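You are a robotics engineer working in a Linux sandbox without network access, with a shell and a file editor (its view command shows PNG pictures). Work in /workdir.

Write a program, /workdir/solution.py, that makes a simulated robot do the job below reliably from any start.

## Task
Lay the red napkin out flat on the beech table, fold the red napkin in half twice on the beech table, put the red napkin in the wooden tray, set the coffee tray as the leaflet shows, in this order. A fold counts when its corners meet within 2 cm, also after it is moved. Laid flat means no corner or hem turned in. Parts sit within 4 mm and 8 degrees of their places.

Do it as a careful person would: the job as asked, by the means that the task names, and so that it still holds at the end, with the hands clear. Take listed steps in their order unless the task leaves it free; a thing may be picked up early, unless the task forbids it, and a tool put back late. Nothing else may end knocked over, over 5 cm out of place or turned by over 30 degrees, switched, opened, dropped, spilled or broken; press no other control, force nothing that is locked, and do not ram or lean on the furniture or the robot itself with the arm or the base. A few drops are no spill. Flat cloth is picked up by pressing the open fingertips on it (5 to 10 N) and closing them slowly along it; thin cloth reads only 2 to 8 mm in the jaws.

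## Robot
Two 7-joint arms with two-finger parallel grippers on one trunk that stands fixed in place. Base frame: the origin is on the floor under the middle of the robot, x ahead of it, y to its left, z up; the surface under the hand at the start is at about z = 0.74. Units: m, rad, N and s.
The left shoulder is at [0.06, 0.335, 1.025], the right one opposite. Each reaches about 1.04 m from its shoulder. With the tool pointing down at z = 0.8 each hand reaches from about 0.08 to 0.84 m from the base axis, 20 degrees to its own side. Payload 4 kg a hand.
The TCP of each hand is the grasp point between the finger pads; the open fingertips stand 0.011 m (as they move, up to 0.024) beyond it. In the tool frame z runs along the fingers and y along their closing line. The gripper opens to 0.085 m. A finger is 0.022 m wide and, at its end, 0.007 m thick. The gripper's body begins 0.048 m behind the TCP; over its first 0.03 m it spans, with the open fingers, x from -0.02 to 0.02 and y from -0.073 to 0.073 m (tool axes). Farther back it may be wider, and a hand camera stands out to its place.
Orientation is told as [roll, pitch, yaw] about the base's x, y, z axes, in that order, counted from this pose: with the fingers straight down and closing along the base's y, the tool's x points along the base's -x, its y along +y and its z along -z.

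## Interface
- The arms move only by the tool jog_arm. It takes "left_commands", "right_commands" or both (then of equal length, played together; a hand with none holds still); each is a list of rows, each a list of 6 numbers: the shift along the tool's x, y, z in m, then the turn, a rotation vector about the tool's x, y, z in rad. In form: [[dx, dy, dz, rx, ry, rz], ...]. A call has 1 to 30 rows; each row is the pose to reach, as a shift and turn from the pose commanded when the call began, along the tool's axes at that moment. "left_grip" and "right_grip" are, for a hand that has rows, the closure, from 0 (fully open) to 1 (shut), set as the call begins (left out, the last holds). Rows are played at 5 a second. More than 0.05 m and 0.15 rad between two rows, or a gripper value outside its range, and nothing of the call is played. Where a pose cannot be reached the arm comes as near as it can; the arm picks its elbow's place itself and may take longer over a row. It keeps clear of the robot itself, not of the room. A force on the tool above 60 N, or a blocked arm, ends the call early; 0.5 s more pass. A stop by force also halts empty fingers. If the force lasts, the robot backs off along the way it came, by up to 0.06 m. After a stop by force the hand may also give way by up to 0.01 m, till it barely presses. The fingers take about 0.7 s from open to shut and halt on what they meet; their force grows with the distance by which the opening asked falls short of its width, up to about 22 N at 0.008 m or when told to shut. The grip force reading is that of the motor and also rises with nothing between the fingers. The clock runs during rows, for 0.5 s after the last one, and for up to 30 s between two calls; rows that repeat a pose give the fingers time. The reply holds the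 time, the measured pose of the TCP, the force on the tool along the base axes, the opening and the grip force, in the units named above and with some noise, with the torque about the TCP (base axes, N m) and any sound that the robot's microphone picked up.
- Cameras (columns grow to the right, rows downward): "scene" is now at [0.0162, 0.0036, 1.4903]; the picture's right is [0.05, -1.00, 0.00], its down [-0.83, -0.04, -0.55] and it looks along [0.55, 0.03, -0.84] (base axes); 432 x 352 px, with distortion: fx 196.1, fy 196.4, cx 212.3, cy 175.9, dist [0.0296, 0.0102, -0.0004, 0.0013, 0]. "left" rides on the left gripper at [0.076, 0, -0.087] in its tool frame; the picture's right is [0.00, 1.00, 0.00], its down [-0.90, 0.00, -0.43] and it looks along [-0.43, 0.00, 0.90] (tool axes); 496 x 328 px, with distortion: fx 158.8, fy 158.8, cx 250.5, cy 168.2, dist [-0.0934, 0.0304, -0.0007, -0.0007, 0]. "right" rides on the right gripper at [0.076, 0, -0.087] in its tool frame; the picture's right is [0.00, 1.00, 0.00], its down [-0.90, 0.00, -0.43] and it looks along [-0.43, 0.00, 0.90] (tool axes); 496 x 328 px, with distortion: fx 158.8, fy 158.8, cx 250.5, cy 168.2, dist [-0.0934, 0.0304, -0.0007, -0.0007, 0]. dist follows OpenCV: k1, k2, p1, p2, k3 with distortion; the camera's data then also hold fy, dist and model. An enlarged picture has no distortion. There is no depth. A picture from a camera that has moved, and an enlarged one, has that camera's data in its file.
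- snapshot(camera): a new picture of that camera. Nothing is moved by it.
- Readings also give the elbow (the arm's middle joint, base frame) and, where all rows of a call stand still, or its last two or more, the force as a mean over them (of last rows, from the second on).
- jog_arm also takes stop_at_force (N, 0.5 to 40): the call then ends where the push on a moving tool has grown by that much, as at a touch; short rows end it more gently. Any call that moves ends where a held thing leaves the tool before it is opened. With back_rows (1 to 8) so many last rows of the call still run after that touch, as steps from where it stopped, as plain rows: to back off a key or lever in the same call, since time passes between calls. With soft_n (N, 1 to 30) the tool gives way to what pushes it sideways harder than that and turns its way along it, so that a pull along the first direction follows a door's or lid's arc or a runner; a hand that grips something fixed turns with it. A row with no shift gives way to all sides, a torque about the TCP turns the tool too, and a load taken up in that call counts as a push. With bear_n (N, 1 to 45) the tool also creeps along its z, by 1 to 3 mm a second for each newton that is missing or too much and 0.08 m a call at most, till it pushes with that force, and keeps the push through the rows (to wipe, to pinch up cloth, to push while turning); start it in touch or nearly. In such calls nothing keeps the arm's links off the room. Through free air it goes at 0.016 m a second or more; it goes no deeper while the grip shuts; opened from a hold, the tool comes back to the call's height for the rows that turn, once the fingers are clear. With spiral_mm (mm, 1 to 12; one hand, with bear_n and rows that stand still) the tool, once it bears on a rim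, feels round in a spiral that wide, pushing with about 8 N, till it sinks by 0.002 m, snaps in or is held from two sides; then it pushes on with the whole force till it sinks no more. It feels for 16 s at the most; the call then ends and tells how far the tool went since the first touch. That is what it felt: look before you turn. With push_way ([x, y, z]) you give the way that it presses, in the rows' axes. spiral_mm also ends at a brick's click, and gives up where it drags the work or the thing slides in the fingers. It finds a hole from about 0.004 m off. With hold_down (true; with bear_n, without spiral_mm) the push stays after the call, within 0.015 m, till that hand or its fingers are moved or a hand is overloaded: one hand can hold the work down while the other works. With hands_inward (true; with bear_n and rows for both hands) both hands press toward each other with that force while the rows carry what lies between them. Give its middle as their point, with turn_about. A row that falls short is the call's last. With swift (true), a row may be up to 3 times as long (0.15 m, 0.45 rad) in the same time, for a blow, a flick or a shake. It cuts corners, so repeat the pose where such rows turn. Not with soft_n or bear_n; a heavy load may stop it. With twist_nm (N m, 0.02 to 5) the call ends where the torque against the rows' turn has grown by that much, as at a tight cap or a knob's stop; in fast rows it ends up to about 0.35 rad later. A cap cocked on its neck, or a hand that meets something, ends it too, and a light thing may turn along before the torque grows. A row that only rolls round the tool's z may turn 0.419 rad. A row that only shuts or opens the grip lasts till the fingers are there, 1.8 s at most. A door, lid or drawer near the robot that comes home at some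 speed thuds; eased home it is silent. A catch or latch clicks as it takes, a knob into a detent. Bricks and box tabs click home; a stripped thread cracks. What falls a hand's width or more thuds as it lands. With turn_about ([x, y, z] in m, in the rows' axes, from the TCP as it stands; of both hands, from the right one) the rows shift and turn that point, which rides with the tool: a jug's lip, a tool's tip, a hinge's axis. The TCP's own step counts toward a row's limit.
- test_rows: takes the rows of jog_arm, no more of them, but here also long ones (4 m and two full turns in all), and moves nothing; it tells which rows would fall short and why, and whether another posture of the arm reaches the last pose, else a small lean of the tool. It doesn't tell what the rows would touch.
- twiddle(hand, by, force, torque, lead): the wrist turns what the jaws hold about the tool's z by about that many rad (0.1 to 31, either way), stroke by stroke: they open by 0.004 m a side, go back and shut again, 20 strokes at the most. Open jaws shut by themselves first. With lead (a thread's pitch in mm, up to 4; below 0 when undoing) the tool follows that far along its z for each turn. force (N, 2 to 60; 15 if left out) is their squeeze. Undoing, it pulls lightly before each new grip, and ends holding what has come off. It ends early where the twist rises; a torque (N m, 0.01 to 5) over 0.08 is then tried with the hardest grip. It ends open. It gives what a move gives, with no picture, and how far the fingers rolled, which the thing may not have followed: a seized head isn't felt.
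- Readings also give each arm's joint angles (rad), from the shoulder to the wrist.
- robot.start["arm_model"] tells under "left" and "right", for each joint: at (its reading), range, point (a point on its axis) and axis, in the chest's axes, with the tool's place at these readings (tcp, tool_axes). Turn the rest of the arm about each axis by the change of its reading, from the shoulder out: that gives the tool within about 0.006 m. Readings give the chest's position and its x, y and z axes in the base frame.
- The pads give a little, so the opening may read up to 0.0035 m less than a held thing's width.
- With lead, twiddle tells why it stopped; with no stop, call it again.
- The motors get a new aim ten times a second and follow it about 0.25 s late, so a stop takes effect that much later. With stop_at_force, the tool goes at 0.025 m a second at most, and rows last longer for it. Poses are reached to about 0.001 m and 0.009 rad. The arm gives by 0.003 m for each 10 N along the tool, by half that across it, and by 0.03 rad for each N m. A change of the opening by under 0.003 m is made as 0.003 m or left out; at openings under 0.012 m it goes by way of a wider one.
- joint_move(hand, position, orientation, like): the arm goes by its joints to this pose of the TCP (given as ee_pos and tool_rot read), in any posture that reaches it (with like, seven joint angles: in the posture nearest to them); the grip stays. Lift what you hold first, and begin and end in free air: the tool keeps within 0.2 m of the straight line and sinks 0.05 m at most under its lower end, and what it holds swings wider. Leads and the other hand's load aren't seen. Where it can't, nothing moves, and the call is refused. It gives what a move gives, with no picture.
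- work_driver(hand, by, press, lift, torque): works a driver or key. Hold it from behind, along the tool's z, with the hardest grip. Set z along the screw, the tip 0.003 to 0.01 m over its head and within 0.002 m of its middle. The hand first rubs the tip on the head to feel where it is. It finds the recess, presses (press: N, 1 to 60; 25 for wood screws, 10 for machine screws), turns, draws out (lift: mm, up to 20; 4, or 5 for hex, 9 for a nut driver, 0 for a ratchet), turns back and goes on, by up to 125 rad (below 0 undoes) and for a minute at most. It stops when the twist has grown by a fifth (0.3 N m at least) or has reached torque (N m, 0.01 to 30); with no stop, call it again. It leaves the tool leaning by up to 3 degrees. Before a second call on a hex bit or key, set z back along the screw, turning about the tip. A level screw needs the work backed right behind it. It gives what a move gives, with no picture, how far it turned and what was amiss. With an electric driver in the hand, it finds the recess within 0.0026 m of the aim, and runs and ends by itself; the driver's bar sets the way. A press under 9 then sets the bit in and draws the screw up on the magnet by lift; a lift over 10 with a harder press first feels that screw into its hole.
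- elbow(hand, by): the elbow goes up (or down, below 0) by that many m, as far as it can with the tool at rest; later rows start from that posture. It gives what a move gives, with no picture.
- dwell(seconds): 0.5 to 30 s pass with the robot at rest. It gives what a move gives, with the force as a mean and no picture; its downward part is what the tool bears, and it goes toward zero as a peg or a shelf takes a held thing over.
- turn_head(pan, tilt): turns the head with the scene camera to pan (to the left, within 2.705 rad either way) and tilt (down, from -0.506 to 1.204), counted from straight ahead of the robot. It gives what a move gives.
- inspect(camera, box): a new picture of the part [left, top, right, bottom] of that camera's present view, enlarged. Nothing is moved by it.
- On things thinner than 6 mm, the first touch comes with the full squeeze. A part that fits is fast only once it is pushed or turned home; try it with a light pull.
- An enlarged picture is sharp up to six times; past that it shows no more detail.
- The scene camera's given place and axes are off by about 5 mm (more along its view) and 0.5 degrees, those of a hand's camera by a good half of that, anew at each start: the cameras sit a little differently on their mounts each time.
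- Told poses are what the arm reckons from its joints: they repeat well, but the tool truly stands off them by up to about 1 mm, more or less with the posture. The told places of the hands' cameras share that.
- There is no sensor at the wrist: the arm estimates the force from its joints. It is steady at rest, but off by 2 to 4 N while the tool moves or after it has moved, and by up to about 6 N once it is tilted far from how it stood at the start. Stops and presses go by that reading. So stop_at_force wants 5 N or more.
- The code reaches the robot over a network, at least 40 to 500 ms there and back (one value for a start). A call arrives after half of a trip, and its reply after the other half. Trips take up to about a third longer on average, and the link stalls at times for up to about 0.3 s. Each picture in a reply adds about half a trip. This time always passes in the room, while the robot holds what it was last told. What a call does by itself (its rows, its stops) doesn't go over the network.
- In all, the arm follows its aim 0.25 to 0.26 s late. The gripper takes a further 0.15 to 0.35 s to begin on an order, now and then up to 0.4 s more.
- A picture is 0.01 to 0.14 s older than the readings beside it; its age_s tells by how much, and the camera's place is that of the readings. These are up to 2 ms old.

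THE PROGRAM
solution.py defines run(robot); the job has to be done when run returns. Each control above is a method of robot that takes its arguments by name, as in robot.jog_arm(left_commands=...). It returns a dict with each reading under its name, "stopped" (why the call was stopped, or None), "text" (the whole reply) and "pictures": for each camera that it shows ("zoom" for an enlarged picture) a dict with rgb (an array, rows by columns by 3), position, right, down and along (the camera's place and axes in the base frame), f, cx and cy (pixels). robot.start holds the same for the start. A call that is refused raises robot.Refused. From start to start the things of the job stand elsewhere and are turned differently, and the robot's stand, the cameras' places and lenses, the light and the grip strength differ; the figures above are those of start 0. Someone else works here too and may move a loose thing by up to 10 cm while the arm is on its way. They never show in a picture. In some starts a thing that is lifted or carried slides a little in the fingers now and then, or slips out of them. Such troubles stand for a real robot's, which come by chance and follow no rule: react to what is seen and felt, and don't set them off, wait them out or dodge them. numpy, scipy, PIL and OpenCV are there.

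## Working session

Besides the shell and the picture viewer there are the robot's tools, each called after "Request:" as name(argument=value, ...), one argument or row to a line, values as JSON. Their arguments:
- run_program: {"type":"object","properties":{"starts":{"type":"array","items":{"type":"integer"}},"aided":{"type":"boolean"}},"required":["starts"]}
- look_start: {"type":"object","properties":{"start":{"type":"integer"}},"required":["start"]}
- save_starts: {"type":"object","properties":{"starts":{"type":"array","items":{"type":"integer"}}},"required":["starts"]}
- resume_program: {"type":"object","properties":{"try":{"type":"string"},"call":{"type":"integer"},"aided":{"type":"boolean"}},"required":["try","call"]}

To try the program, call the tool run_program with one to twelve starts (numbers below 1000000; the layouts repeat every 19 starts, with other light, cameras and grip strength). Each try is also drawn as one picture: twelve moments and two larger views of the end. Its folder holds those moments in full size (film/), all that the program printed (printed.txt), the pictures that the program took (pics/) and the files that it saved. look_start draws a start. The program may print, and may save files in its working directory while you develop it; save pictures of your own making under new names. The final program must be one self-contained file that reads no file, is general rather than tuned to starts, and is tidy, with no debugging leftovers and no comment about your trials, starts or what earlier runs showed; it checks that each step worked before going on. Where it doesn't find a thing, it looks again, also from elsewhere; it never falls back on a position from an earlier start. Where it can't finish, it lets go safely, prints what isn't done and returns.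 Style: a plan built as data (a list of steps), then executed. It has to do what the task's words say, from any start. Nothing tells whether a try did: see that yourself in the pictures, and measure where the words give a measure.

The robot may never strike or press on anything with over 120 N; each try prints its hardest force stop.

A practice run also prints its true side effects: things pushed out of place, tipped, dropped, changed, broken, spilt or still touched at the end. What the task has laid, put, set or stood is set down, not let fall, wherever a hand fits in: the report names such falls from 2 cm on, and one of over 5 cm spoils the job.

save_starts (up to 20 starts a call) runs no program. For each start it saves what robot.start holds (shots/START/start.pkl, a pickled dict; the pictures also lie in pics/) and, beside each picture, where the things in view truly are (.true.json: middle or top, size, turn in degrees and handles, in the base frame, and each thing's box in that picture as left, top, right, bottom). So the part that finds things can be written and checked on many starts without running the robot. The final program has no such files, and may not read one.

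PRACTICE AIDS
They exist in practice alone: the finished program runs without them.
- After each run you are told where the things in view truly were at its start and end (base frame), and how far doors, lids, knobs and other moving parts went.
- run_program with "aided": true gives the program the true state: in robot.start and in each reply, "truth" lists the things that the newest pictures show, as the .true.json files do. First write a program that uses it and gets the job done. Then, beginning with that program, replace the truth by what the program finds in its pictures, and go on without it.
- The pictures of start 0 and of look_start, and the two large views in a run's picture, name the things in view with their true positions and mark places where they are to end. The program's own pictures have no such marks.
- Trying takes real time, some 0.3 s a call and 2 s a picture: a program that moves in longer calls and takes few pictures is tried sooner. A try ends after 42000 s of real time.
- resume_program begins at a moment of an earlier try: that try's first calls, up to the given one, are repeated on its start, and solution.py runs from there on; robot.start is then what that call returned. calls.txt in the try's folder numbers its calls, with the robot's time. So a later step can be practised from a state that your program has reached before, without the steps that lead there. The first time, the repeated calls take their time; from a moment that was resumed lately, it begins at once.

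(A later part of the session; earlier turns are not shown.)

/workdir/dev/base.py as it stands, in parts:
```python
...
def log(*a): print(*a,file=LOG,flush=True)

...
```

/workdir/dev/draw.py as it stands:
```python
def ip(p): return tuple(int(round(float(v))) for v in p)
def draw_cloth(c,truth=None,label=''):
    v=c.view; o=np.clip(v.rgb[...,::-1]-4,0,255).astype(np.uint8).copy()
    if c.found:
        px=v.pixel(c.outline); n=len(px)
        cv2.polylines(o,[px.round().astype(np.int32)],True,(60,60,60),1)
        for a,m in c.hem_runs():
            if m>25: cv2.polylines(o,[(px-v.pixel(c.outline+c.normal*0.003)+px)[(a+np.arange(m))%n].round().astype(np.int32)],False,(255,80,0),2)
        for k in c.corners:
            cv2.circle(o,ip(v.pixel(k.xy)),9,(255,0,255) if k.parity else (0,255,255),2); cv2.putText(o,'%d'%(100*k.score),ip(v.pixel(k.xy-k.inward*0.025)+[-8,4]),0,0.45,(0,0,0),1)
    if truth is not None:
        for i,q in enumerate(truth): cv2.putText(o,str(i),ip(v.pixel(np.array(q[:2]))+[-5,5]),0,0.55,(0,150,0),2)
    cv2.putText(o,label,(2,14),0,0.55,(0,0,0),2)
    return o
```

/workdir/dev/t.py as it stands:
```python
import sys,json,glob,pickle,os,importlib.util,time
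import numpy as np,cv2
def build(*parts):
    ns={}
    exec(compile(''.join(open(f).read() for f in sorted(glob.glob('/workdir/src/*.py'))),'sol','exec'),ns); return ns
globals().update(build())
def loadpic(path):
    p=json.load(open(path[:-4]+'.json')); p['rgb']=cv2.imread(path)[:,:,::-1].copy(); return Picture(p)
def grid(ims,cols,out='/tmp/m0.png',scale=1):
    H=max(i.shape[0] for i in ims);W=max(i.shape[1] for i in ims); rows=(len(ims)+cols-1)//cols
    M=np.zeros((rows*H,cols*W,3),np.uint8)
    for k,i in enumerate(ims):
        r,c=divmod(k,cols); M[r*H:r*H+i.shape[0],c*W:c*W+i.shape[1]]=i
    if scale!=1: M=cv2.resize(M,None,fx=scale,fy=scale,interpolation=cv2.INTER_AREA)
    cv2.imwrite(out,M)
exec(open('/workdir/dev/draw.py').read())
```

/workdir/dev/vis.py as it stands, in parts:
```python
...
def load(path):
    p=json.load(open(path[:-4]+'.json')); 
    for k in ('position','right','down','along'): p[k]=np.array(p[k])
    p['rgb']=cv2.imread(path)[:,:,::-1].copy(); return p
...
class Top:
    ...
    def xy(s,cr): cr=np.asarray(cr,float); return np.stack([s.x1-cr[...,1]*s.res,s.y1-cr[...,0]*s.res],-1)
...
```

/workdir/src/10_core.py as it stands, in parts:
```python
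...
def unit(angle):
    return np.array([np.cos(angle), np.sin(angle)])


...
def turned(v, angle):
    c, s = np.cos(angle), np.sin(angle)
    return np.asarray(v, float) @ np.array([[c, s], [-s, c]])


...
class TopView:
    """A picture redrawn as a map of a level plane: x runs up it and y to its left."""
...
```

```bash
cd /workdir; cat dev/base.py dev/e2.py dev/vis.py dev/ik.py; ls shots/0 shots/0/pics; cat shots/0/pics/*scene*.true.json | head -c 6000
```

```text
import numpy as np, cv2, time, pickle
from scipy.spatial.transform import Rotation as Rot
R0 = np.diag([-1.0, 1.0, -1.0])
HANDS=('left','right')
LOG=open('log.txt','a')
def log(*a): print(*a,file=LOG,flush=True)

def rot_of(rpy): return Rot.from_euler('xyz', rpy).as_matrix() @ R0
def down(yaw=0.0, pitch=0.0, roll=0.0): return rot_of([roll, pitch, yaw])
def V(*a): return np.array(a,float)
def G(gap): return float(np.clip(1-gap/0.085,0,1))
class Bot:
    def __init__(s, robot):
        s.r = robot; s.last = robot.start
        if 'left_ee_pos' not in s.last: s.last=robot.dwell(seconds=0.5)
        s.cmd = {h: s.pose(h) for h in HANDS}
    def pose(s,h): return np.array(s.last[h+'_ee_pos']), rot_of(s.last[h+'_tool_rot'])
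    def go(s, step=0.045, ang=0.14, grips={}, hold=0, opts={}, **goals):
        """goals: hand -> pose or list of poses (same count for both)"""
        goals={h:(g if isinstance(g,list) else [g]) for h,g in goals.items()}
        if opts.get('swift'): step*=2.5; ang*=2.5
        m=len(next(iter(goals.values())))
        prev={h:s.cmd[h] for h in goals}; path={h:[] for h in goals}
        for k in range(m):
            n=1; dd={}
            for h in goals:
                p,R=goals[h][k]; p0,Rr=prev[h]
                p=p0 if p is None else np.array(p,float); R=Rr if R is None else R
                w=Rot.from_matrix(Rr.T@R).as_rotvec(); dd[h]=(p0,Rr,p-p0,w); prev[h]=(p,R)
                n=max(n,int(np.ceil(np.linalg.norm(p-p0)/step)),int(np.ceil(np.linalg.norm(w)/ang)))
            for h,(p0,Rr,d,w) in dd.items():
                path[h]+=[(p0+d*(i+1)/n,Rr@Rot.from_rotvec(w*(i+1)/n).as_matrix()) for i in range(n)]
        for h in goals: path[h]+=[path[h][-1]]*hold
        N=len(path[h]); t=time.time(); i=0
        while i<N:
            j=min(N,i+30)
            for h in goals:
                for k in range(i,j):
                    if Rot.from_matrix(s.cmd[h][1].T@path[h][k][1]).magnitude()>3.0: j=k; break
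            kw={}
            for h in goals:
                p0,Rr=s.cmd[h]
                kw[h+'_commands']=[[float(x) for x in np.r_[Rr.T@(p-p0),Rot.from_matrix(Rr.T@R).as_rotvec()]] for p,R in path[h][i:j]]
                if h in grips and i==0: kw[h+'_grip']=G(grips[h])
            s.last=s.r.jog_arm(**kw,**opts)
            for h in goals:
                s.cmd[h]=path[h][j-1]
                p,R=s.pose(h)
                if s.last['stopped'] or 'bear_n' in opts or np.linalg.norm(p-s.cmd[h][0])>0.004: s.cmd[h]=(p,R)
            i=j
            if s.last['stopped']: break
        log('go',N,'real',round(time.time()-t,1),'t',s.last['time'],s.last['stopped'],*[(h[0],s.last[h+'_ee_pos'],s.last[h+'_tool_rot'],'F',s.last[h+'_contact_force'],'gap',s.last[h+'_finger_gap'],s.last[h+'_grasp_force'],'j7',s.last[h+'_joint angles'][6]) for h in goals])
        ex=[l for l in s.last['text'].split('\n') if not l.startswith(('left_','right_','time','chest','head','left joints','right joints'))]
        if ex: log('    ',ex)
        return s.last
    def stay(s,hands,n=1,**kw): return s.go(hold=n-1,**{h:(None,None) for h in hands},**kw)
    def zoom(s,cam,c,half,ref=None):
        """look at point c, half = half width in m"""
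        P=s.cam(cam); d=np.array(c)-P['position']; z=d@P['along']
        u=P['cx']+P['f']*(d@P['right'])/z; v=P['cy']+P['f']*(d@P['down'])/z; r=P['f']*half/z
        H,W=(352,432) if cam=='scene' else (328,496)
        box=[int(max(0,u-r)),int(max(0,v-r*H/W)),int(min(W,u+r)),int(min(H,v+r*H/W))]
        o=s.r.inspect(camera=cam,box=box); s.show(o); return o
    def cam(s,cam):
        if cam=='scene':
            if not hasattr(s,'sc'): s.sc=(s.r.start.get('pictures',{}).get('scene') or s.r.snapshot(camera='scene')['pictures']['scene'])
            return s.sc
        p,R=s.pose(cam)
        return dict(position=p+R@V(.076,0,-.087),right=R@V(0,1,0),down=R@V(-.903,0,-.43),along=R@V(-.43,0,.903),f=158.8,cx=250.5,cy=168.2)
    def snap(s,cam):
        o=s.r.snapshot(camera=cam); s.show(o)
        if cam=='scene': s.sc=o['pictures']['scene']
        return o
    def show(s,o):
        n=thing(o,'red napkin')
        if n: s.nap=n; log('   napkin',n['own_corners'],'open',n['lies_open'],'top',n['top_z'], {k:v for k,v in n.items() if k not in('name','centre','corners','top_z','own_corners','lies_open','box')})
def thing(o,name):
    t=o.get('truth') or []
    if isinstance(t,dict): t=t.get('things',[])
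    for x in t:
        if x['name']==name: return x
TZ=0.74; L=0.265
def U(a): return np.array([np.cos(a),np.sin(a)])
def ang(v): return np.arctan2(v[1],v[0])
def tip(gap): return float(np.interp(gap,[0,0.03,0.05,0.07,0.085],[0.0245,0.0235,0.0215,0.0165,0.011]))
def yaw_for(h,theta):
    """camera on the cloth's side if the wrist allows"""
    y=(theta+np.pi)%(2*np.pi)
    if h=='left':
        if y>2*np.pi-0.3: y-=2*np.pi
        if y>4.7: y-=np.pi
    else:
        if y>0.3: y-=2*np.pi
        if y<-4.7: y+=np.pi
    return y
class B2(Bot):
    def __init__(s,robot):
        super().__init__(robot); s.yaw={h:s.last[h+'_tool_rot'][2] for h in HANDS}
    def mv(s,grips={},opts={},hold=0,step=0.045,**goals):
        """goals: hand -> list of (pos,yaw); turns the long way as told"""
        goals={h:(g if isinstance(g,list) else [g]) for h,g in goals.items()}
        m=len(next(iter(goals.values()))); out={h:[] for h in goals}
        cur={h:(s.cmd[h][0],s.yaw[h]) for h in goals}
        for k in range(m):
            nx={h:(cur[h][0] if goals[h][k][0] is None else np.array(goals[h][k][0],float), cur[h][1] if goals[h][k][1] is None else goals[h][k][1]) for h in goals}
            n=max(1+int(abs(nx[h][1]-cur[h][1])/2.0) for h in goals)
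            for i in range(n):
                t=(i+1)/n
                for h in goals: out[h].append((cur[h][0]*(1-t)+nx[h][0]*t,down(cur[h][1]*(1-t)+nx[h][1]*t)))
            cur=nx
        for h in goals: s.yaw[h]=cur[h][1]
        return s.go(grips=grips,opts=opts,hold=hold,step=step,**out)
    def pinch(s,pts,gap=0.03):
        s.mv(**{h:(V(*p,TZ+tip(gap)+0.002),None) for h,p in pts.items()})
        s.stay(list(pts),4,opts=dict(bear_n=7))
        s.stay(list(pts),4,opts=dict(bear_n=7),grips={h:0 for h in pts})
    def look(s,area,tag):
        x0,x1,y0,y1=area
        P=s.zoom('scene',V((x0+x1)/2,(y0+y1)/2,TZ),0.29)['pictures']['zoom']
        T=Top(P,x0,x1,y0,y1,0.0015)
        im=cv2.GaussianBlur(T.rgb.astype(np.float32),(0,0),0.8)+4
        gb=np.log(im[...,1]/im[...,2]); rg=np.log(im[...,0]/im[...,1])
        f=gb-0.2*rg; ref=np.percentile(f[T.seen],65); rref=np.median(rg[T.seen])
        m=((f<ref-0.115)&T.seen&(im[...,0]>60)&(rg>rref-0.5)).astype(np.uint8)
        m=cv2.morphologyEx(m,cv2.MORPH_OPEN,np.ones((2,2)))
        red=(rg>rref+0.45)&(m>0)
        n,lab=cv2.connectedComponents(m); k=np.bincount(lab[red],minlength=n)[1:].argmax()+1
        c=max(cv2.findContours((lab==k).astype(np.uint8),cv2.RETR_EXTERNAL,cv2.CHAIN_APPROX_NONE)[0],key=len)
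        o=T.rgb[...,::-1].copy(); cv2.drawContours(o,[c],-1,(255,0,0),1)
        for i,q in enumerate(s.nap['own_corners']): cv2.putText(o,str(i),tuple(int(v) for v in T.px(q[:2])+[-4,4]),0,0.45,(0,160,0),2)
        cv2.imwrite(f'top_{tag}.png',o)
        return T.xy(c[:,0,:])
def corner_at(C,i,r=0.02):
    d=np.linalg.norm(C-C[i],axis=1); n=len(C)
    a=next(C[(i+k)%n] for k in range(n) if d[(i+k)%n]>r); b=next(C[(i-k)%n] for k in range(n) if d[(i-k)%n]>r)
    a=(a-C[i])/np.linalg.norm(a-C[i]); b=(b-C[i])/np.linalg.norm(b-C[i])
    return ang(a+b), np.degrees(np.arccos(a@b))
LIKE={'left':[-0.037,0.6,-0.745,1.335,0.403,1.356,2.438],'right':[-0.342,0.578,-1.007,1.484,0.492,1.351,2.442]}
def run(robot):
    b=B2(robot); b.show(robot.start); S=robot.start
    if np.abs(np.array(S['right_joint angles'])-LIKE['right']).max()>1.5:
        b.last=robot.joint_move(hand='right',position=[0.45,-0.25,1.05],orientation=[0,0,0],like=LIKE['right']); b.cmd['right']=b.pose('right'); b.yaw['right']=0; log(b.last['text'])
    tab=thing(S,'beech table'); front=tab['top'][0]-0.395; left=tab['top'][1]+0.615
    W=thing(S,'wooden tray'); wc=np.array(W['centre'][:2]); wy=np.radians(W['yaw'])
    yR=max(thing(S,'copper coffee tray')['centre'][1]+0.13,thing(S,'crockery tray')['centre'][1]+0.15)
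    half=0.12*(abs(np.cos(wy))+abs(np.sin(wy)))
    sh=min(left-0.015-half-wc[1], yR+0.48-(wc[1]-half))
    park=(V(0.35,yR-0.12,1.0),-1.2)
    if sh>0.02:
        a=wy+np.pi
        a=(a-np.pi/4)%(np.pi/2)+np.pi/4
        p=wc+0.1165*U(a); yw=a+np.pi/2
        b.mv(left=[(V(*p,0.92),yw),(V(*p,0.775),None)],right=[park,park],grips={'left':0.05},opts=dict(swift=True),hold=1)
        b.stay(['left'],1,grips={'left':0})
        b.mv(left=[(V(*p,0.777),None),(V(p[0],p[1]+sh,0.777),None),(V(p[0],p[1]+sh,0.775),None)],step=0.03)
        b.stay(['left'],1,grips={'left':0.04})
        b.mv(left=(V(p[0],p[1]+sh,0.9),None))
    else: sh=0; b.mv(right=park,left=(V(0.4,0.35,1.0),1.5),opts=dict(swift=True))
    yL=wc[1]+sh-half; yc=(yL+yR)/2; area=(front+0.004,front+0.40,yR,yL); xc=front+0.15
    log('area',area)
    C=b.look(area,'0')
    c=np.array(b.nap['own_corners'])[3,:2]; i=np.linalg.norm(C-c,axis=1).argmin(); off=C[i]-c; log('offset',off)
    th=ang(np.array(b.nap['centre'][:2])-c); p=c+0.010*U(th)
    b.mv(left=(V(*p,0.88),yaw_for('left',th)),grips={'left':0.03},opts=dict(swift=True),hold=1)
    b.zoom('left',V(*p,TZ),0.10)
    b.pinch({'left':p})
    b.mv(left=[(V(*(p+0.05*U(th)),0.88),None),(V(xc,yR+0.10,1.15),np.pi/2)],hold=1)
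    b.zoom('scene',V(xc,yR+0.1,0.95),0.25)
    A=V(xc,yR+0.44)
    b.mv(left=[(V(xc,yR+0.10,1.13),None),(V(xc,yR+0.38,0.83),None),(V(*A,0.80),None)],step=0.035)
    C=b.look(area,'1')
    d=np.linalg.norm(C-A,axis=1); i=d.argmax(); T=C[i]; u=(T-A)/d[i]; lat=(C-A)@V(-u[1],u[0])
    ring=np.abs(np.linalg.norm(C-T,axis=1)-0.075)<0.003
    j=np.where(ring)[0][np.abs(lat[ring]).argmax()]; P=C[j]
    th=ang(A-P)*0+ang((A-P)/np.linalg.norm(A-P)+0.5*(A+u*((P-A)@u)-P)/abs(lat[j])); p=P+0.010*U(th)
    span=np.hypot(np.linalg.norm(p-A),0.035); log('P',P,'span',span)
    b.mv(right=(V(*p,0.88),yaw_for('right',th)),grips={'right':0.03},opts=dict(swift=True),hold=1)
    b.zoom('right',V(*p,TZ),0.14)
    b.pinch({'right':p})
    y1=yc-span/2; y2=yc+span/2; x0=front+0.05
    b.mv(right=[(V(*p,0.85),None),(V(x0,y1,1.04),-np.pi/2)],left=[(V(*A,0.86),None),(V(x0,y2,1.04),None)],hold=2)
    b.zoom('scene',V(x0,yc,0.92),0.25)
    x1=front+0.29
    b.mv(right=[(V(x0+0.02,y1,0.98),None),(V(x1-0.04,y1,0.81),None),(V(x1,y1,0.785),None)],left=[(V(x0+0.02,y2,0.98),None),(V(x1-0.04,y2,0.81),None),(V(x1,y2,0.785),None)],step=0.035)
    C=b.look(area,'2'); A=V(x1,y2)
    i=C[:,0].argmin(); th,an=corner_at(C,i); p=C[i]+0.012*U(th); log('tip',C[i],np.degrees(th),an,'from A',np.linalg.norm(C[i]-A))
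    b.stay(['right'],1,grips={'right':0.03})
    b.mv(right=[(V(x1,y1,0.88),None),(V(*p,0.88),yaw_for('right',th))],opts=dict(swift=True),hold=1)
    b.zoom('right',V(*p,TZ),0.14)
    b.pinch({'right':p})
    span=min(np.linalg.norm(p-A),0.25)
    y1=yc-span/2; y2=yc+span/2; x0=front+0.02
    b.mv(right=[(V(*p,0.88),None),(V(x0,y1,1.05),-0.7)],left=[(V(*A,0.88),None),(V(x0,y2,1.05),0.7)],hold=2)
    b.zoom('scene',V(x0,yc,0.92),0.25)
    x1=front+0.31
    b.mv(right=[(V(x0,y1,1.02),None),(V(x1-0.05,y1,0.79),None),(V(x1,y1,0.768),None)],left=[(V(x0,y2,1.02),None),(V(x1-0.05,y2,0.79),None),(V(x1,y2,0.768),None)],step=0.035)
    b.look(area,'3')
    b.stay(HANDS,1,grips={'left':0.04,'right':0.04})
    b.mv(right=[(V(x1,y1,0.86),None),(V(x1-0.05,y1-0.15,0.95),None)],left=[(V(x1,y2,0.86),None),(V(x1-0.05,y2+0.15,0.95),None)])
    b.look(area,'4')
    print(b.nap['own_corners'],b.nap['lies_open'],b.nap['top_z'])
import numpy as np, cv2, json, pickle
def load(path):
    p=json.load(open(path[:-4]+'.json')); 
    for k in ('position','right','down','along'): p[k]=np.array(p[k])
    p['rgb']=cv2.imread(path)[:,:,::-1].copy(); return p
def project(P,X):
    d=np.asarray(X,float)-P['position']; z=d@P['along']; x=(d@P['right'])/z; y=(d@P['down'])/z
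    if P.get('dist') is not None:
        k1,k2,p1,p2,k3=P['dist']; r=x*x+y*y; s=1+r*(k1+r*(k2+r*k3))
        x,y=x*s+2*p1*x*y+p2*(r+2*x*x), y*s+p1*(r+2*y*y)+2*p2*x*y
    return np.stack([P['cx']+P['f']*x,P['cy']+P.get('fy',P['f'])*y],-1)
class Top:
    def __init__(s,P,x0,x1,y0,y1,res=0.001,z=0.741):
        s.x1,s.y1,s.res=x1,y1,res
        xs=x1-res*np.arange(int((x1-x0)/res)); ys=y1-res*np.arange(int((y1-y0)/res))
        s.X,s.Y=np.meshgrid(xs,ys,indexing='ij')
        uv=project(P,np.dstack([s.X,s.Y,np.full_like(s.X,z)])).astype(np.float32)
        H,W=P['rgb'].shape[:2]
        s.seen=(uv[...,0]>=0)&(uv[...,0]<=W-1)&(uv[...,1]>=0)&(uv[...,1]<=H-1)
        s.rgb=cv2.remap(P['rgb'],uv[...,0],uv[...,1],cv2.INTER_LINEAR)
    def xy(s,cr): cr=np.asarray(cr,float); return np.stack([s.x1-cr[...,1]*s.res,s.y1-cr[...,0]*s.res],-1)
    def px(s,xy): xy=np.asarray(xy,float); return np.stack([(s.y1-xy[...,1])/s.res,(s.x1-xy[...,0])/s.res],-1)
def records(d):
    """(zoom file, own_corners, lies_open) of a try"""
    import glob,re,ast
    z=sorted(f for f in glob.glob(d+'/pics/*.png') if not f.split('/')[-1].startswith('000'))
    L=[l for l in open(d+'/log.txt') if l.strip().startswith('napkin')][1:]
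    return [(f,np.array(ast.literal_eval(l[l.index('[['):l.index(']]')+2])),float(l.split('open ')[1].split()[0])) for f,l in zip(z,L)]
import numpy as np,pickle
from scipy.spatial.transform import Rotation as Rot
from scipy.optimize import least_squares
AM=pickle.load(open('/workdir/shots/0/start.pkl','rb'))['arm_model']
def fk(h,q):
    m=AM[h]; R=np.eye(3); t=np.zeros(3); pts=[]
    for i in range(7):
        p=np.array(m['point'][i]); pts.append(R@p+t+[0,0,1.0248])
        Ri=Rot.from_rotvec(np.array(m['axis'][i])*(q[i]-m['at'][i])).as_matrix()
        t=t+R@(p-Ri@p); R=R@Ri
    return R@m['tcp']+t+[0,0,1.0248], R@np.array(m['tool_axes']).T, pts
def ik(h,p,R,q0=None,free7=True):
    m=AM[h]; lo,hi=np.array(m['range']).T.copy()
    if free7: lo[6],hi[6]=-20,20
    q0=np.array(m['at'] if q0 is None else q0)
    def f(q):
        a,b,_=fk(h,q); return np.r_[a-p,0.3*Rot.from_matrix(b.T@R).as_rotvec(),0.001*(q-q0)[:6]]
    r=least_squares(f,q0,bounds=(lo,hi)); return r.x,np.linalg.norm(r.fun[:6])
if __name__=='__main__':
    R=np.diag([-1.,1,-1])
    for z in (0.765,0.95,1.05,1.10):
        print('z',z)
        for x in (0.16,0.22,0.35,0.55,0.65):
            print('  x',x,[ (lambda q,e:f'{y}: j6 {q[5]:.2f} j7 {q[6]:.2f}'+(' X' if e>0.002 else ''))(*ik('left',np.array([x,y,z]),R)) for y in (-0.25,-0.1,0.05,0.22,0.45)])
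shots/0:
pics
start.pkl

shots/0/pics:
000_left.json
000_left.png
000_left.true.json
000_right.json
000_right.png
000_right.true.json
000_scene.json
000_scene.png
000_scene.true.json
{"time_s": 0.0, "things": [{"name": "red napkin", "centre": [0.348, 0.021, 0.762], "corners": [[0.426, -0.014, 0.764], [0.424, 0.062, 0.763], [0.229, 0.039, 0.75], [0.225, -0.015, 0.753]], "top_z": 0.807, "own_corners": [[0.337, 0.018, 0.741], [0.433, 0.04, 0.741], [0.354, 0.007, 0.788], [0.227, 0.003, 0.741]], "lies_open": 0.21, "box": [199, 187, 227, 240]}, {"name": "beech table", "top": [0.6, 0.03, 0.74], "size": [1.23, 0.79], "yaw": -90.0}, {"name": "wooden tray inside", "top": [0.395, 0.237, 0.745], "size": [0.226, 0.226], "yaw": -120.0}, {"name": "copper coffee tray", "centre": [0.305, -0.269, 0.745], "size": [0.25, 0.15, 0.011], "yaw": -94.0, "tilt": 0, "foot_top_z": [0.74, 0.751], "box": [254, 203, 322, 246]}, {"name": "coffee saucer", "centre": [0.54, -0.227, 0.754], "size": [0.092, 0.092, 0.02], "yaw": -78.0, "tilt": 0, "foot_top_z": [0.744, 0.764], "box": [259, 162, 280, 179]}, {"name": "small water tumbler", "centre": [0.441, -0.219, 0.78], "size": [0.05, 0.048, 0.072], "yaw": -78.0, "tilt": 0, "foot_top_z": [0.744, 0.816], "box": [265, 177, 280, 196]}, {"name": "brass sweet dish", "centre": [0.462, -0.298, 0.757], "size": [0.054, 0.054, 0.027], "yaw": -78.0, "tilt": 0, "foot_top_z": [0.744, 0.771], "box": [282, 180, 296, 192]}, {"name": "lemon cologne bottle", "centre": [0.493, -0.353, 0.784], "size": [0.03, 0.03, 0.08], "yaw": -78.0, "tilt": 0, "foot_top_z": [0.744, 0.824], "box": [296, 171, 308, 185]}, {"name": "guest cup", "centre": [0.577, -0.352, 0.772], "size": [0.073, 0.057, 0.055], "yaw": -78.0, "tilt": 0, "foot_top_z": [0.744, 0.799], "box": [288, 155, 306, 171]}, {"name":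 "domed dish lid", "centre": [0.486, -0.415, 0.767], "size": [0.055, 0.055, 0.046], "yaw": -78.0, "tilt": 0, "foot_top_z": [0.744, 0.79], "box": [308, 178, 321, 189]}, {"name": "crockery tray", "centre": [0.52, -0.305, 0.744], "size": [0.27, 0.19, 0.009], "yaw": -78.0, "tilt": 0, "foot_top_z": [0.74, 0.749], "box": [253, 157, 324, 200]}, {"name": "wooden tray", "centre": [0.395, 0.237, 0.754], "size": [0.24, 0.24, 0.028], "yaw": -120.0, "tilt": 0, "foot_top_z": [0.74, 0.768], "box": [120, 163, 201, 235]}, {"name": "coffee tray leaflet", "centre": [0.74, -0.052, 0.873], "size": [0.42, 0.193, 0.265], "yaw": -82.0, "tilt": 0, "foot_top_z": [0.74, 1.005], "box": [186, 83, 283, 157]}]}
```

View /workdir/start0/pics/000_scene.png

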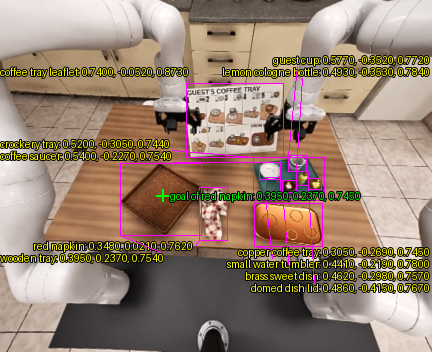

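```bash
cd /workdir; cat > /tmp/a.py <<'E'
exec(open('/workdir/dev/t.py').read())
ims=[]
for s in range(19):
    P=loadpic(f'shots/{s}/pics/000_scene.png'); T={t['name']:t for t in json.load(open(f'shots/{s}/pics/000_scene.true.json'))['things']}
    v=TopView(P,(0.1,-0.75),(0.9,0.7),0.004)
    o=np.clip(v.rgb[...,::-1]-4,0,255).astype(np.uint8).copy(); cv2.putText(o,str(s),(2,14),0,0.5,(0,255,0),2); ims.append(o)
    tb=T['beech table']['top']; L=T['coffee tray leaflet']; W=T['wooden tray']; C=T['copper coffee tray']; K=T['crockery tray']
    a=np.radians(L['yaw']); n=unit(a+np.pi/2); b=np.array(L['centre'][:2])-0.0965*n
    st=pickle.load(open(f'shots/{s}/start.pkl','rb'))
    print(s,'front %.3f left %.3f'%(tb[0]-.395,tb[1]+.615),'leaf ends',(b-0.21*unit(a)).round(2),(b+0.21*unit(a)).round(2),'W',W['centre'][:2],W['yaw'],'C',C['centre'][:2],C['yaw'],'K',K['centre'][:2],K['yaw'],'N',np.round(T['red napkin']['centre'][:2],2))
grid(ims,4)
print([k for k in st.keys()]); print(st['head pan, tilt'] if 'head pan, tilt' in st else '')
E
python3 /tmp/a.py
```

```text
0 front 0.205 left 0.645 leaf ends [0.62 0.14] [ 0.67 -0.27] W [0.395, 0.237] -120.0 C [0.305, -0.269] -94.0 K [0.52, -0.305] -78.0 N [0.35 0.02]
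1 front 0.205 left 0.645 leaf ends [0.62 0.15] [ 0.7  -0.27] W [0.362, 0.293] -89.0 C [0.305, -0.273] -94.0 K [0.52, -0.305] -78.0 N [0.35 0.02]
2 front 0.205 left 0.545 leaf ends [0.55 0.18] [ 0.58 -0.24] W [0.385, 0.294] -91.0 C [0.302, -0.441] -90.0 K [0.52, -0.405] -78.0 N [ 0.49 -0.09]
3 front 0.255 left 0.595 leaf ends [0.66 0.22] [ 0.68 -0.2 ] W [0.512, 0.258] -89.0 C [0.359, -0.357] -88.0 K [0.57, -0.355] -78.0 N [ 0.48 -0.03]
4 front 0.205 left 0.545 leaf ends [0.62 0.15] [ 0.67 -0.26] W [0.425, 0.191] -62.0 C [0.308, -0.382] -89.0 K [0.52, -0.405] -78.0 N [ 0.39 -0.08]
5 front 0.205 left 0.495 leaf ends [ 0.61 -0.01] [ 0.67 -0.43] W [0.387, 0.171] -62.0 C [0.32, -0.45] -90.0 K [0.52, -0.455] -78.0 N [ 0.34 -0.11]
6 front 0.205 left 0.595 leaf ends [0.62 0.23] [ 0.62 -0.19] W [0.405, 0.304] -89.0 C [0.306, -0.285] -86.0 K [0.52, -0.355] -78.0 N [ 0.43 -0.04]
7 front 0.205 left 0.645 leaf ends [0.64 0.24] [ 0.61 -0.18] W [0.449, 0.246] -78.0 C [0.302, -0.292] -92.0 K [0.52, -0.305] -78.0 N [0.46 0.06]
8 front 0.205 left 0.545 leaf ends [0.69 0.09] [ 0.6  -0.32] W [0.44, 0.253] -85.0 C [0.292, -0.434] -90.0 K [0.52, -0.405] -78.0 N [ 0.43 -0.08]
9 front 0.205 left 0.645 leaf ends [0.66 0.24] [ 0.63 -0.18] W [0.412, 0.296] -55.0 C [0.307, -0.33] -87.0 K [0.52, -0.305] -78.0 N [ 0.36 -0.02]Traceback (most recent call last):
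  File "/tmp/a.py", line 7, in <module>
    tb=T['beech table']['top']; L=T['coffee tray leaflet']; W=T['wooden tray']; C=T['copper coffee tray']; K=T['crockery tray']
                                  ~^^^^^^^^^^^^^^^^^^^^^^^
KeyError: 'coffee tray leaflet'
```

View /tmp/m0.png

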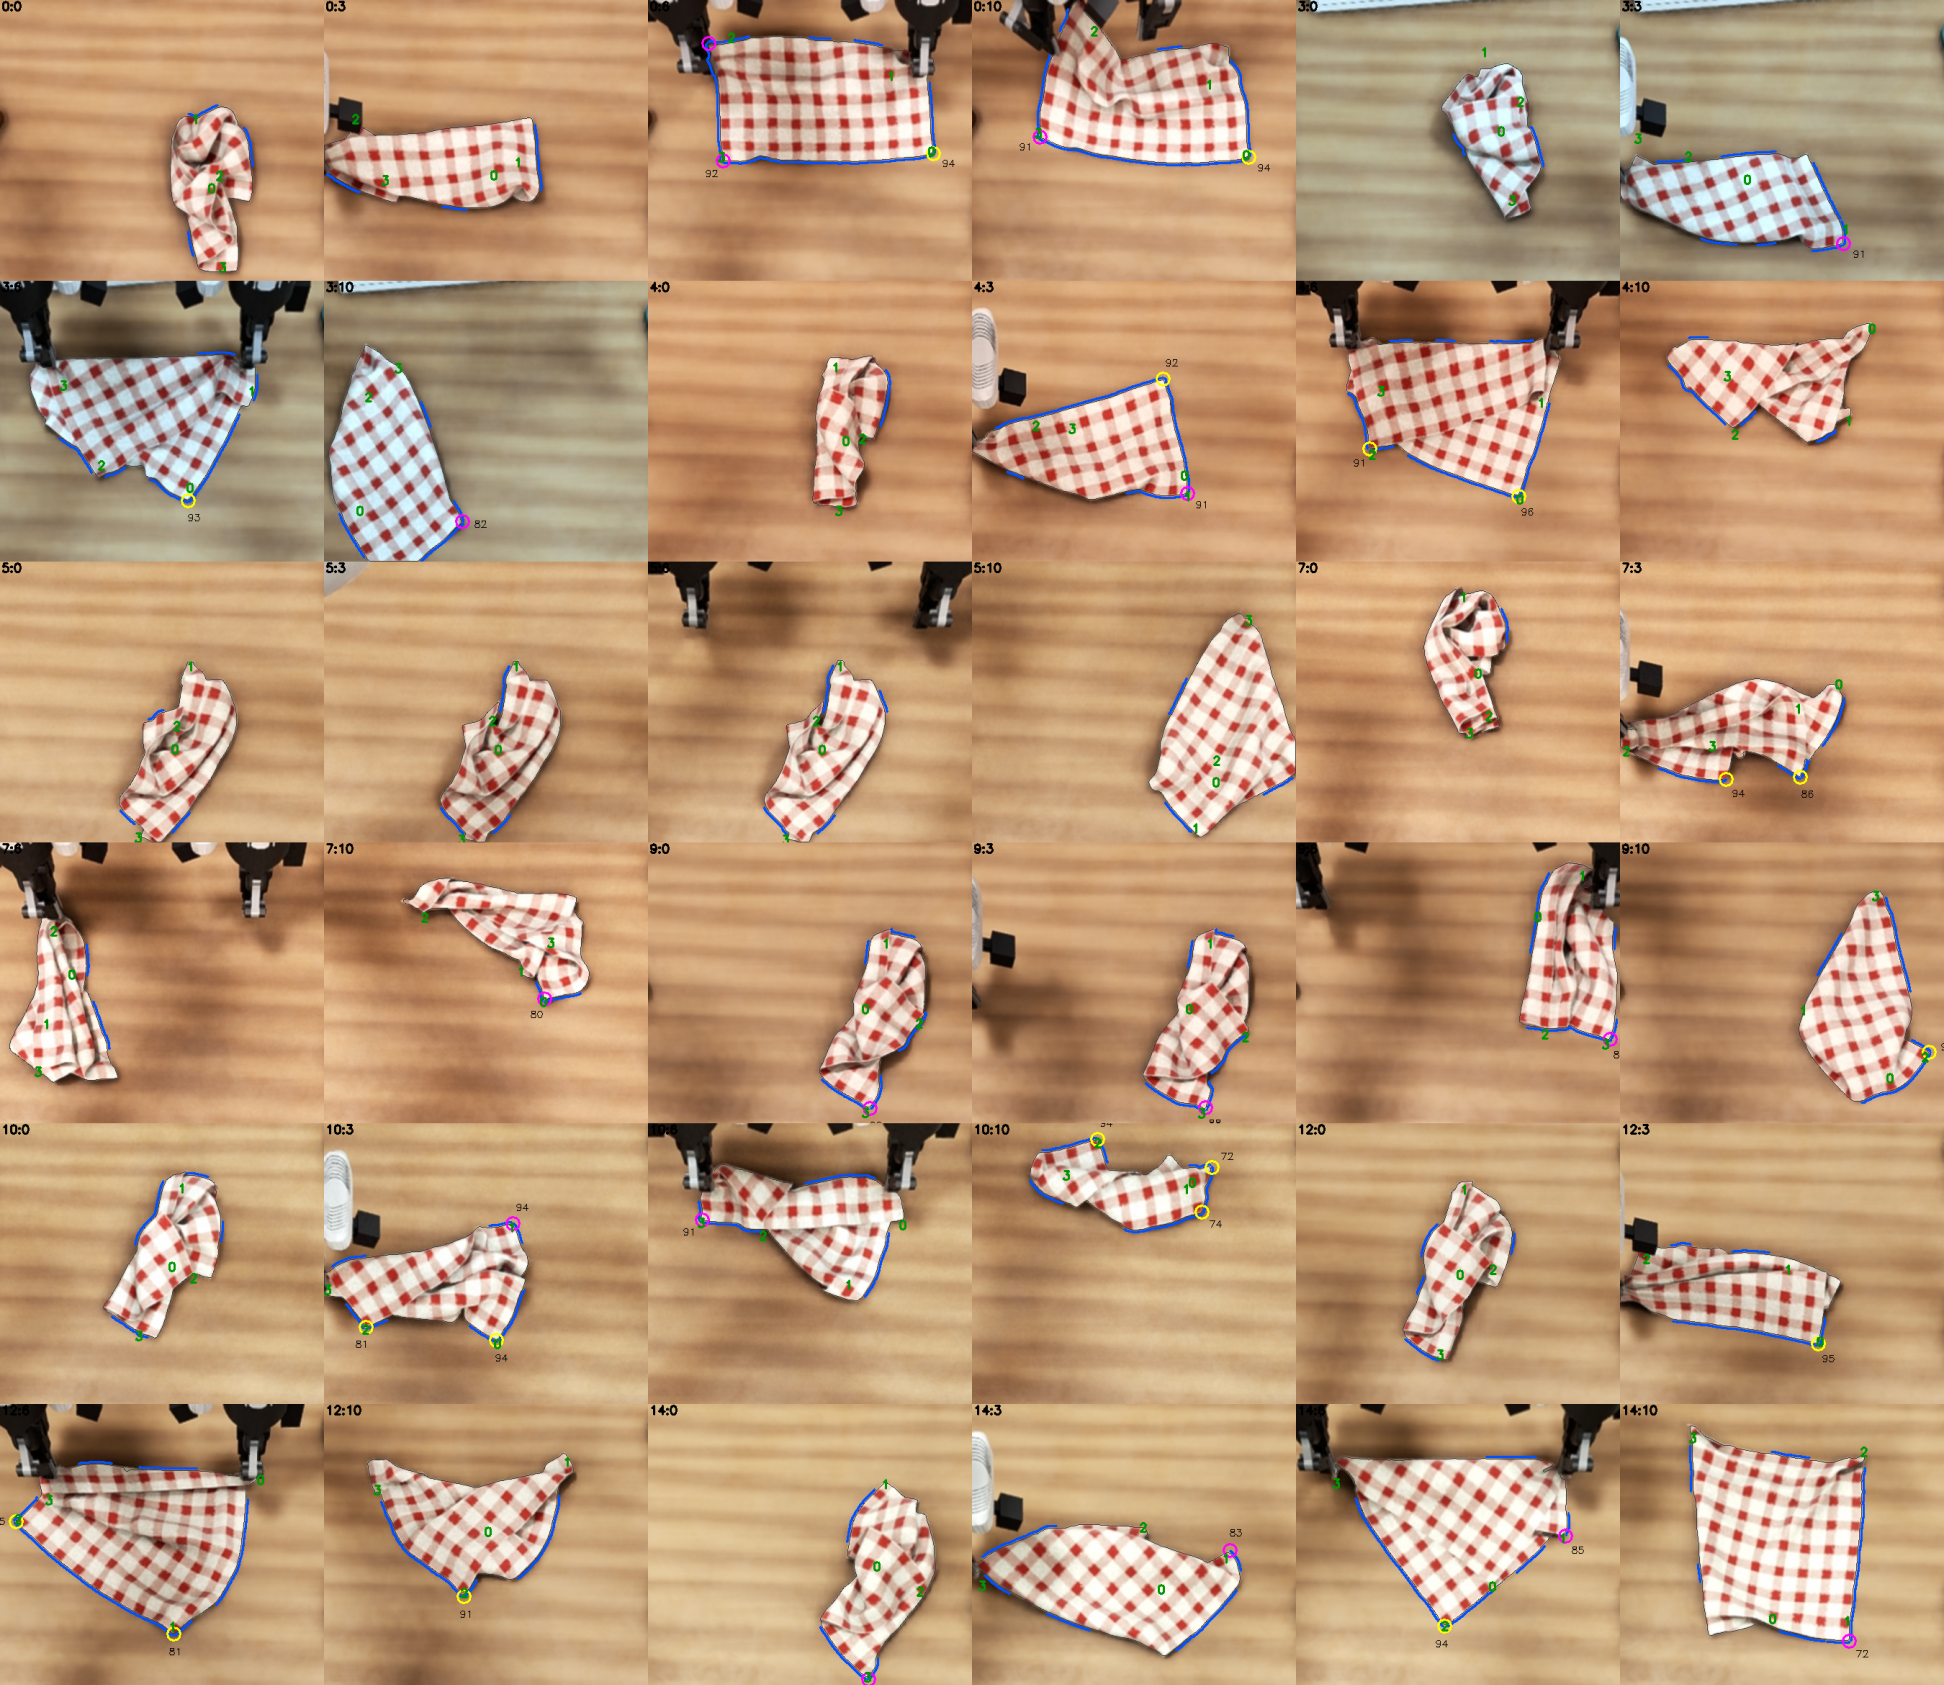

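```bash
cd /workdir; sed -i "s/L=T\['coffee tray leaflet'\]/L=T.get('coffee tray leaflet',dict(yaw=0,centre=[0,0]))/; s/^    print(s,'front/    if s>9: print(s,'front/" /tmp/a.py; python3 /tmp/a.py
```

```text
10 front 0.205 left 0.545 leaf ends [-0.21 -0.1 ] [ 0.21 -0.1 ] W [0.471, 0.196] -92.0 C [0.301, -0.406] -90.0 K [0.52, -0.405] -78.0 N [ 0.42 -0.04]
11 front 0.205 left 0.645 leaf ends [0.59 0.32] [ 0.56 -0.1 ] W [0.405, 0.384] -89.0 C [0.302, -0.274] -89.0 K [0.52, -0.305] -78.0 N [ 0.46 -0.02]
12 front 0.205 left 0.645 leaf ends [0.66 0.22] [ 0.66 -0.2 ] W [0.456, 0.303] -76.0 C [0.312, -0.288] -91.0 K [0.52, -0.305] -78.0 N [0.41 0.06]
13 front 0.255 left 0.595 leaf ends [0.7  0.12] [ 0.71 -0.3 ] W [0.489, 0.235] -81.0 C [0.359, -0.357] -89.0 K [0.57, -0.355] -78.0 N [0.42 0.04]
14 front 0.205 left 0.545 leaf ends [0.61 0.06] [ 0.67 -0.36] W [0.376, 0.291] -103.0 C [0.303, -0.367] -84.0 K [0.526, -0.402] -75.0 N [ 0.36 -0.11]
15 front 0.205 left 0.645 leaf ends [0.64 0.28] [ 0.61 -0.14] W [0.431, 0.234] -85.0 C [0.31, -0.3] -90.0 K [0.52, -0.305] -78.0 N [ 0.35 -0.02]
16 front 0.255 left 0.595 leaf ends [0.75 0.17] [ 0.68 -0.24] W [0.441, 0.217] -104.0 C [0.342, -0.355] -91.0 K [0.57, -0.355] -78.0 N [ 0.43 -0.05]
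17 front 0.255 left 0.595 leaf ends [0.71 0.14] [ 0.68 -0.28] W [0.484, 0.227] -120.0 C [0.356, -0.328] -91.0 K [0.57, -0.355] -78.0 N [ 0.44 -0.07]
18 front 0.255 left 0.645 leaf ends [0.67 0.24] [ 0.68 -0.18] W [0.428, 0.29] -102.0 C [0.35, -0.285] -92.0 K [0.57, -0.305] -78.0 N [0.43 0.04]
['stopped', 'text', 'time', 'left_ee_pos', 'left_tool_rot', 'left_contact_force', 'left_ft_torque', 'left_finger_gap', 'left_grasp_force', 'left_joint angles', 'left_elbow', 'right_ee_pos', 'right_tool_rot', 'right_contact_force', 'right_ft_torque', 'right_finger_gap', 'right_grasp_force', 'right_joint angles', 'right_elbow', 'chest position', 'chest axes', 'head pan, tilt', 'pictures', 'arm_model']
[0.044, 0.96]
```

View /tmp/m0.png

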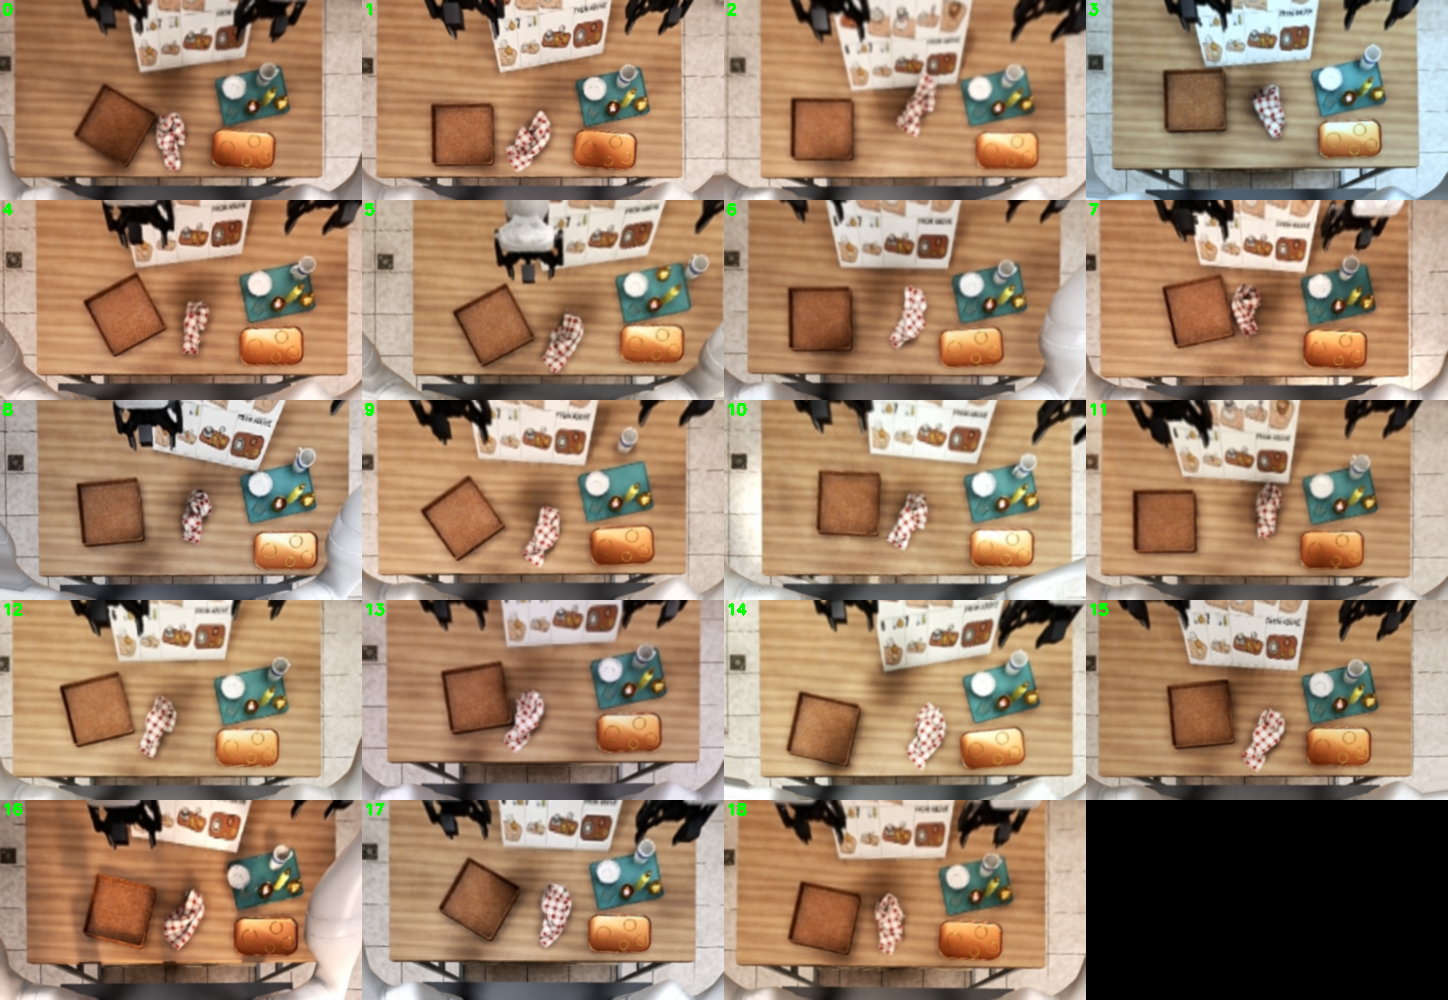

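```bash
cd /workdir; cat > /tmp/a.py <<'E'
exec(open('/workdir/dev/t.py').read())
for s in range(19):
    P=loadpic(f'shots/{s}/pics/000_scene.png'); T={t['name']:t for t in json.load(open(f'shots/{s}/pics/000_scene.true.json'))['things']}
    v=TopView(P,(0.1,-0.75),(0.9,0.7),0.004)
    F=np.dstack([v.red,v.yellow,np.log(v.rgb[...,1])])
    def ins(t,k=0.8):
        d=turned(v.xy-t['centre'][:2],-np.radians(t['yaw'])); return (np.abs(d)<k*np.array(t['size'][:2])/2).all(-1)
    mid=(v.xy[...,0]>0.28)&(v.xy[...,0]<0.62)&(np.abs(v.xy[...,1])<0.55)
    w=np.median(F[mid],0)
    fl=(v.xy[...,1]>T['beech table']['top'][1]+0.64)&(v.xy[...,0]>0.45)&(v.xy[...,0]<0.6)
    print(s,'wood',w.round(2),*[(n[:3],(np.median(F[ins(T[n])],0)-w).round(2).tolist()) for n in ('wooden tray','copper coffee tray','crockery tray')],'floor',(np.median(F[fl],0)-w).round(2))
E
python3 /tmp/a.py
```

```text
0 wood [0.34 0.34 4.73] ('woo', [0.23000000417232513, 0.1899999976158142, -0.4699999988079071]) ('cop', [0.20000000298023224, 0.28999999165534973, 0.11999999731779099]) ('cro', [-0.44999998807907104, -0.3100000023841858, -0.1599999964237213]) floor [-0.22 -0.25  0.39]
1 wood [0.3  0.33 4.89] ('woo', [0.18000000715255737, 0.10000000149011612, -0.23000000417232513]) ('cop', [0.27000001072883606, 0.3400000035762787, -0.11999999731779099]) ('cro', [-0.4099999964237213, -0.28999999165534973, -0.05999999865889549]) floor [-0.2  -0.25  0.34]
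2 wood [0.27 0.32 4.96] ('woo', [0.1899999976158142, 0.10999999940395355, -0.25]) ('cop', [0.10000000149011612, 0.23000000417232513, 0.18000000715255737]) ('cro', [-0.3700000047683716, -0.2800000011920929, -0.14000000059604645]) floor [-0.19 -0.24  0.33]
3 wood [0.09 0.2  4.95] ('woo', [0.1899999976158142, 0.12999999523162842, -0.30000001192092896]) ('cop', [-0.0, 0.15000000596046448, 0.3499999940395355]) ('cro', [-0.5, -0.25999999046325684, 0.10000000149011612]) floor [-0.19 -0.24  0.34]
4 wood [0.33 0.35 4.86] ('woo', [0.1599999964237213, 0.07999999821186066, -0.17000000178813934]) ('cop', [0.18000000715255737, 0.28999999165534973, 0.05999999865889549]) ('cro', [-0.5400000214576721, -0.28999999165534973, -0.11999999731779099]) floor [-0.21 -0.26  0.38]
5 wood [0.27 0.34 4.92] ('woo', [0.1599999964237213, 0.07999999821186066, -0.2199999988079071]) ('cop', [0.1899999976158142, 0.28999999165534973, 0.029999999329447746]) ('cro', [-0.5699999928474426, -0.28999999165534973, -0.029999999329447746]) floor [-0.19 -0.25  0.32]
6 wood [0.31 0.34 4.79] ('woo', [0.1899999976158142, 0.12999999523162842, -0.25999999046325684]) ('cop', [0.14000000059604645, 0.27000001072883606, 0.18000000715255737]) ('cro', [-0.49000000953674316, -0.3100000023841858, -0.05000000074505806]) floor [-0.23 -0.26  0.41]
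7 wood [0.33 0.34 4.8 ] ('woo', [0.1599999964237213, 0.07999999821186066, -0.10999999940395355]) ('cop', [0.20999999344348907, 0.30000001192092896, 0.07999999821186066]) ('cro', [-0.5400000214576721, -0.30000001192092896, -0.2199999988079071]) floor [-0.23 -0.26  0.47]
8 wood [0.22 0.25 4.88] ('woo', [0.18000000715255737, 0.10000000149011612, -0.27000001072883606]) ('cop', [0.11999999731779099, 0.23999999463558197, 0.20999999344348907]) ('cro', [-0.6499999761581421, -0.2800000011920929, 0.019999999552965164]) floor [-0.19 -0.23  0.3 ]
9 wood [0.28 0.33 4.91] ('woo', [0.14000000059604645, 0.07000000029802322, -0.11999999731779099]) ('cop', [0.3100000023841858, 0.36000001430511475, -0.2199999988079071]) ('cro', [-0.6399999856948853, -0.28999999165534973, -0.05999999865889549]) floor [-0.2  -0.26  0.41]
10 wood [0.23 0.32 4.99] ('woo', [0.20000000298023224, 0.12999999523162842, -0.27000001072883606]) ('cop', [0.09000000357627869, 0.2199999988079071, 0.18000000715255737]) ('cro', [-0.5299999713897705, -0.28999999165534973, -0.029999999329447746]) floor [-0.2  -0.26  0.5 ]
11 wood [0.28 0.34 4.87] ('woo', [0.1899999976158142, 0.10999999940395355, -0.23999999463558197]) ('cop', [0.28999999165534973, 0.36000001430511475, -0.17000000178813934]) ('cro', [-0.5400000214576721, -0.28999999165534973, -0.09000000357627869]) floor [-0.19 -0.23  0.42]
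12 wood [0.22 0.32 5.  ] ('woo', [0.18000000715255737, 0.11999999731779099, -0.1899999976158142]) ('cop', [0.09000000357627869, 0.23000000417232513, 0.17000000178813934]) ('cro', [-0.49000000953674316, -0.27000001072883606, -0.10000000149011612]) floor [-0.17 -0.25  0.33]
13 wood [0.28 0.27 4.81] ('woo', [0.1899999976158142, 0.12999999523162842, -0.25999999046325684]) ('cop', [0.23999999463558197, 0.3199999928474426, -0.05999999865889549]) ('cro', [-0.5600000023841858, -0.28999999165534973, -0.18000000715255737]) floor [-0.21 -0.25  0.41]
14 wood [0.19 0.31 5.08] ('woo', [0.20999999344348907, 0.14000000059604645, -0.33000001311302185]) ('cop', [0.20000000298023224, 0.30000001192092896, -0.05999999865889549]) ('cro', [-0.5299999713897705, -0.27000001072883606, -0.14000000059604645]) floor [-0.17 -0.24  0.32]
15 wood [0.28 0.36 4.81] ('woo', [0.1899999976158142, 0.12999999523162842, -0.27000001072883606]) ('cop', [0.23000000417232513, 0.3199999928474426, -0.029999999329447746]) ('cro', [-0.5, -0.30000001192092896, -0.11999999731779099]) floor [-0.21 -0.27  0.37]
16 wood [0.39 0.39 4.7 ] ('woo', [0.1899999976158142, 0.1599999964237213, -0.10999999940395355]) ('cop', [0.2800000011920929, 0.3100000023841858, -0.20000000298023224]) ('cro', [-0.6200000047683716, -0.3100000023841858, -0.05000000074505806]) floor [-0.26 -0.3   0.3 ]
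17 wood [0.23 0.26 4.9 ] ('woo', [0.20000000298023224, 0.14000000059604645, -0.3199999928474426]) ('cop', [0.25999999046325684, 0.33000001311302185, -0.05999999865889549]) ('cro', [-0.6100000143051147, -0.27000001072883606, -0.07999999821186066]) floor [-0.19 -0.23  0.37]
18 wood [0.33 0.4  4.83] ('woo', [0.18000000715255737, 0.10999999940395355, -0.2199999988079071]) ('cop', [0.17000000178813934, 0.28999999165534973, 0.09000000357627869]) ('cro', [-0.3799999952316284, -0.30000001192092896, -0.10000000149011612]) floor [-0.22 -0.28  0.39]
```

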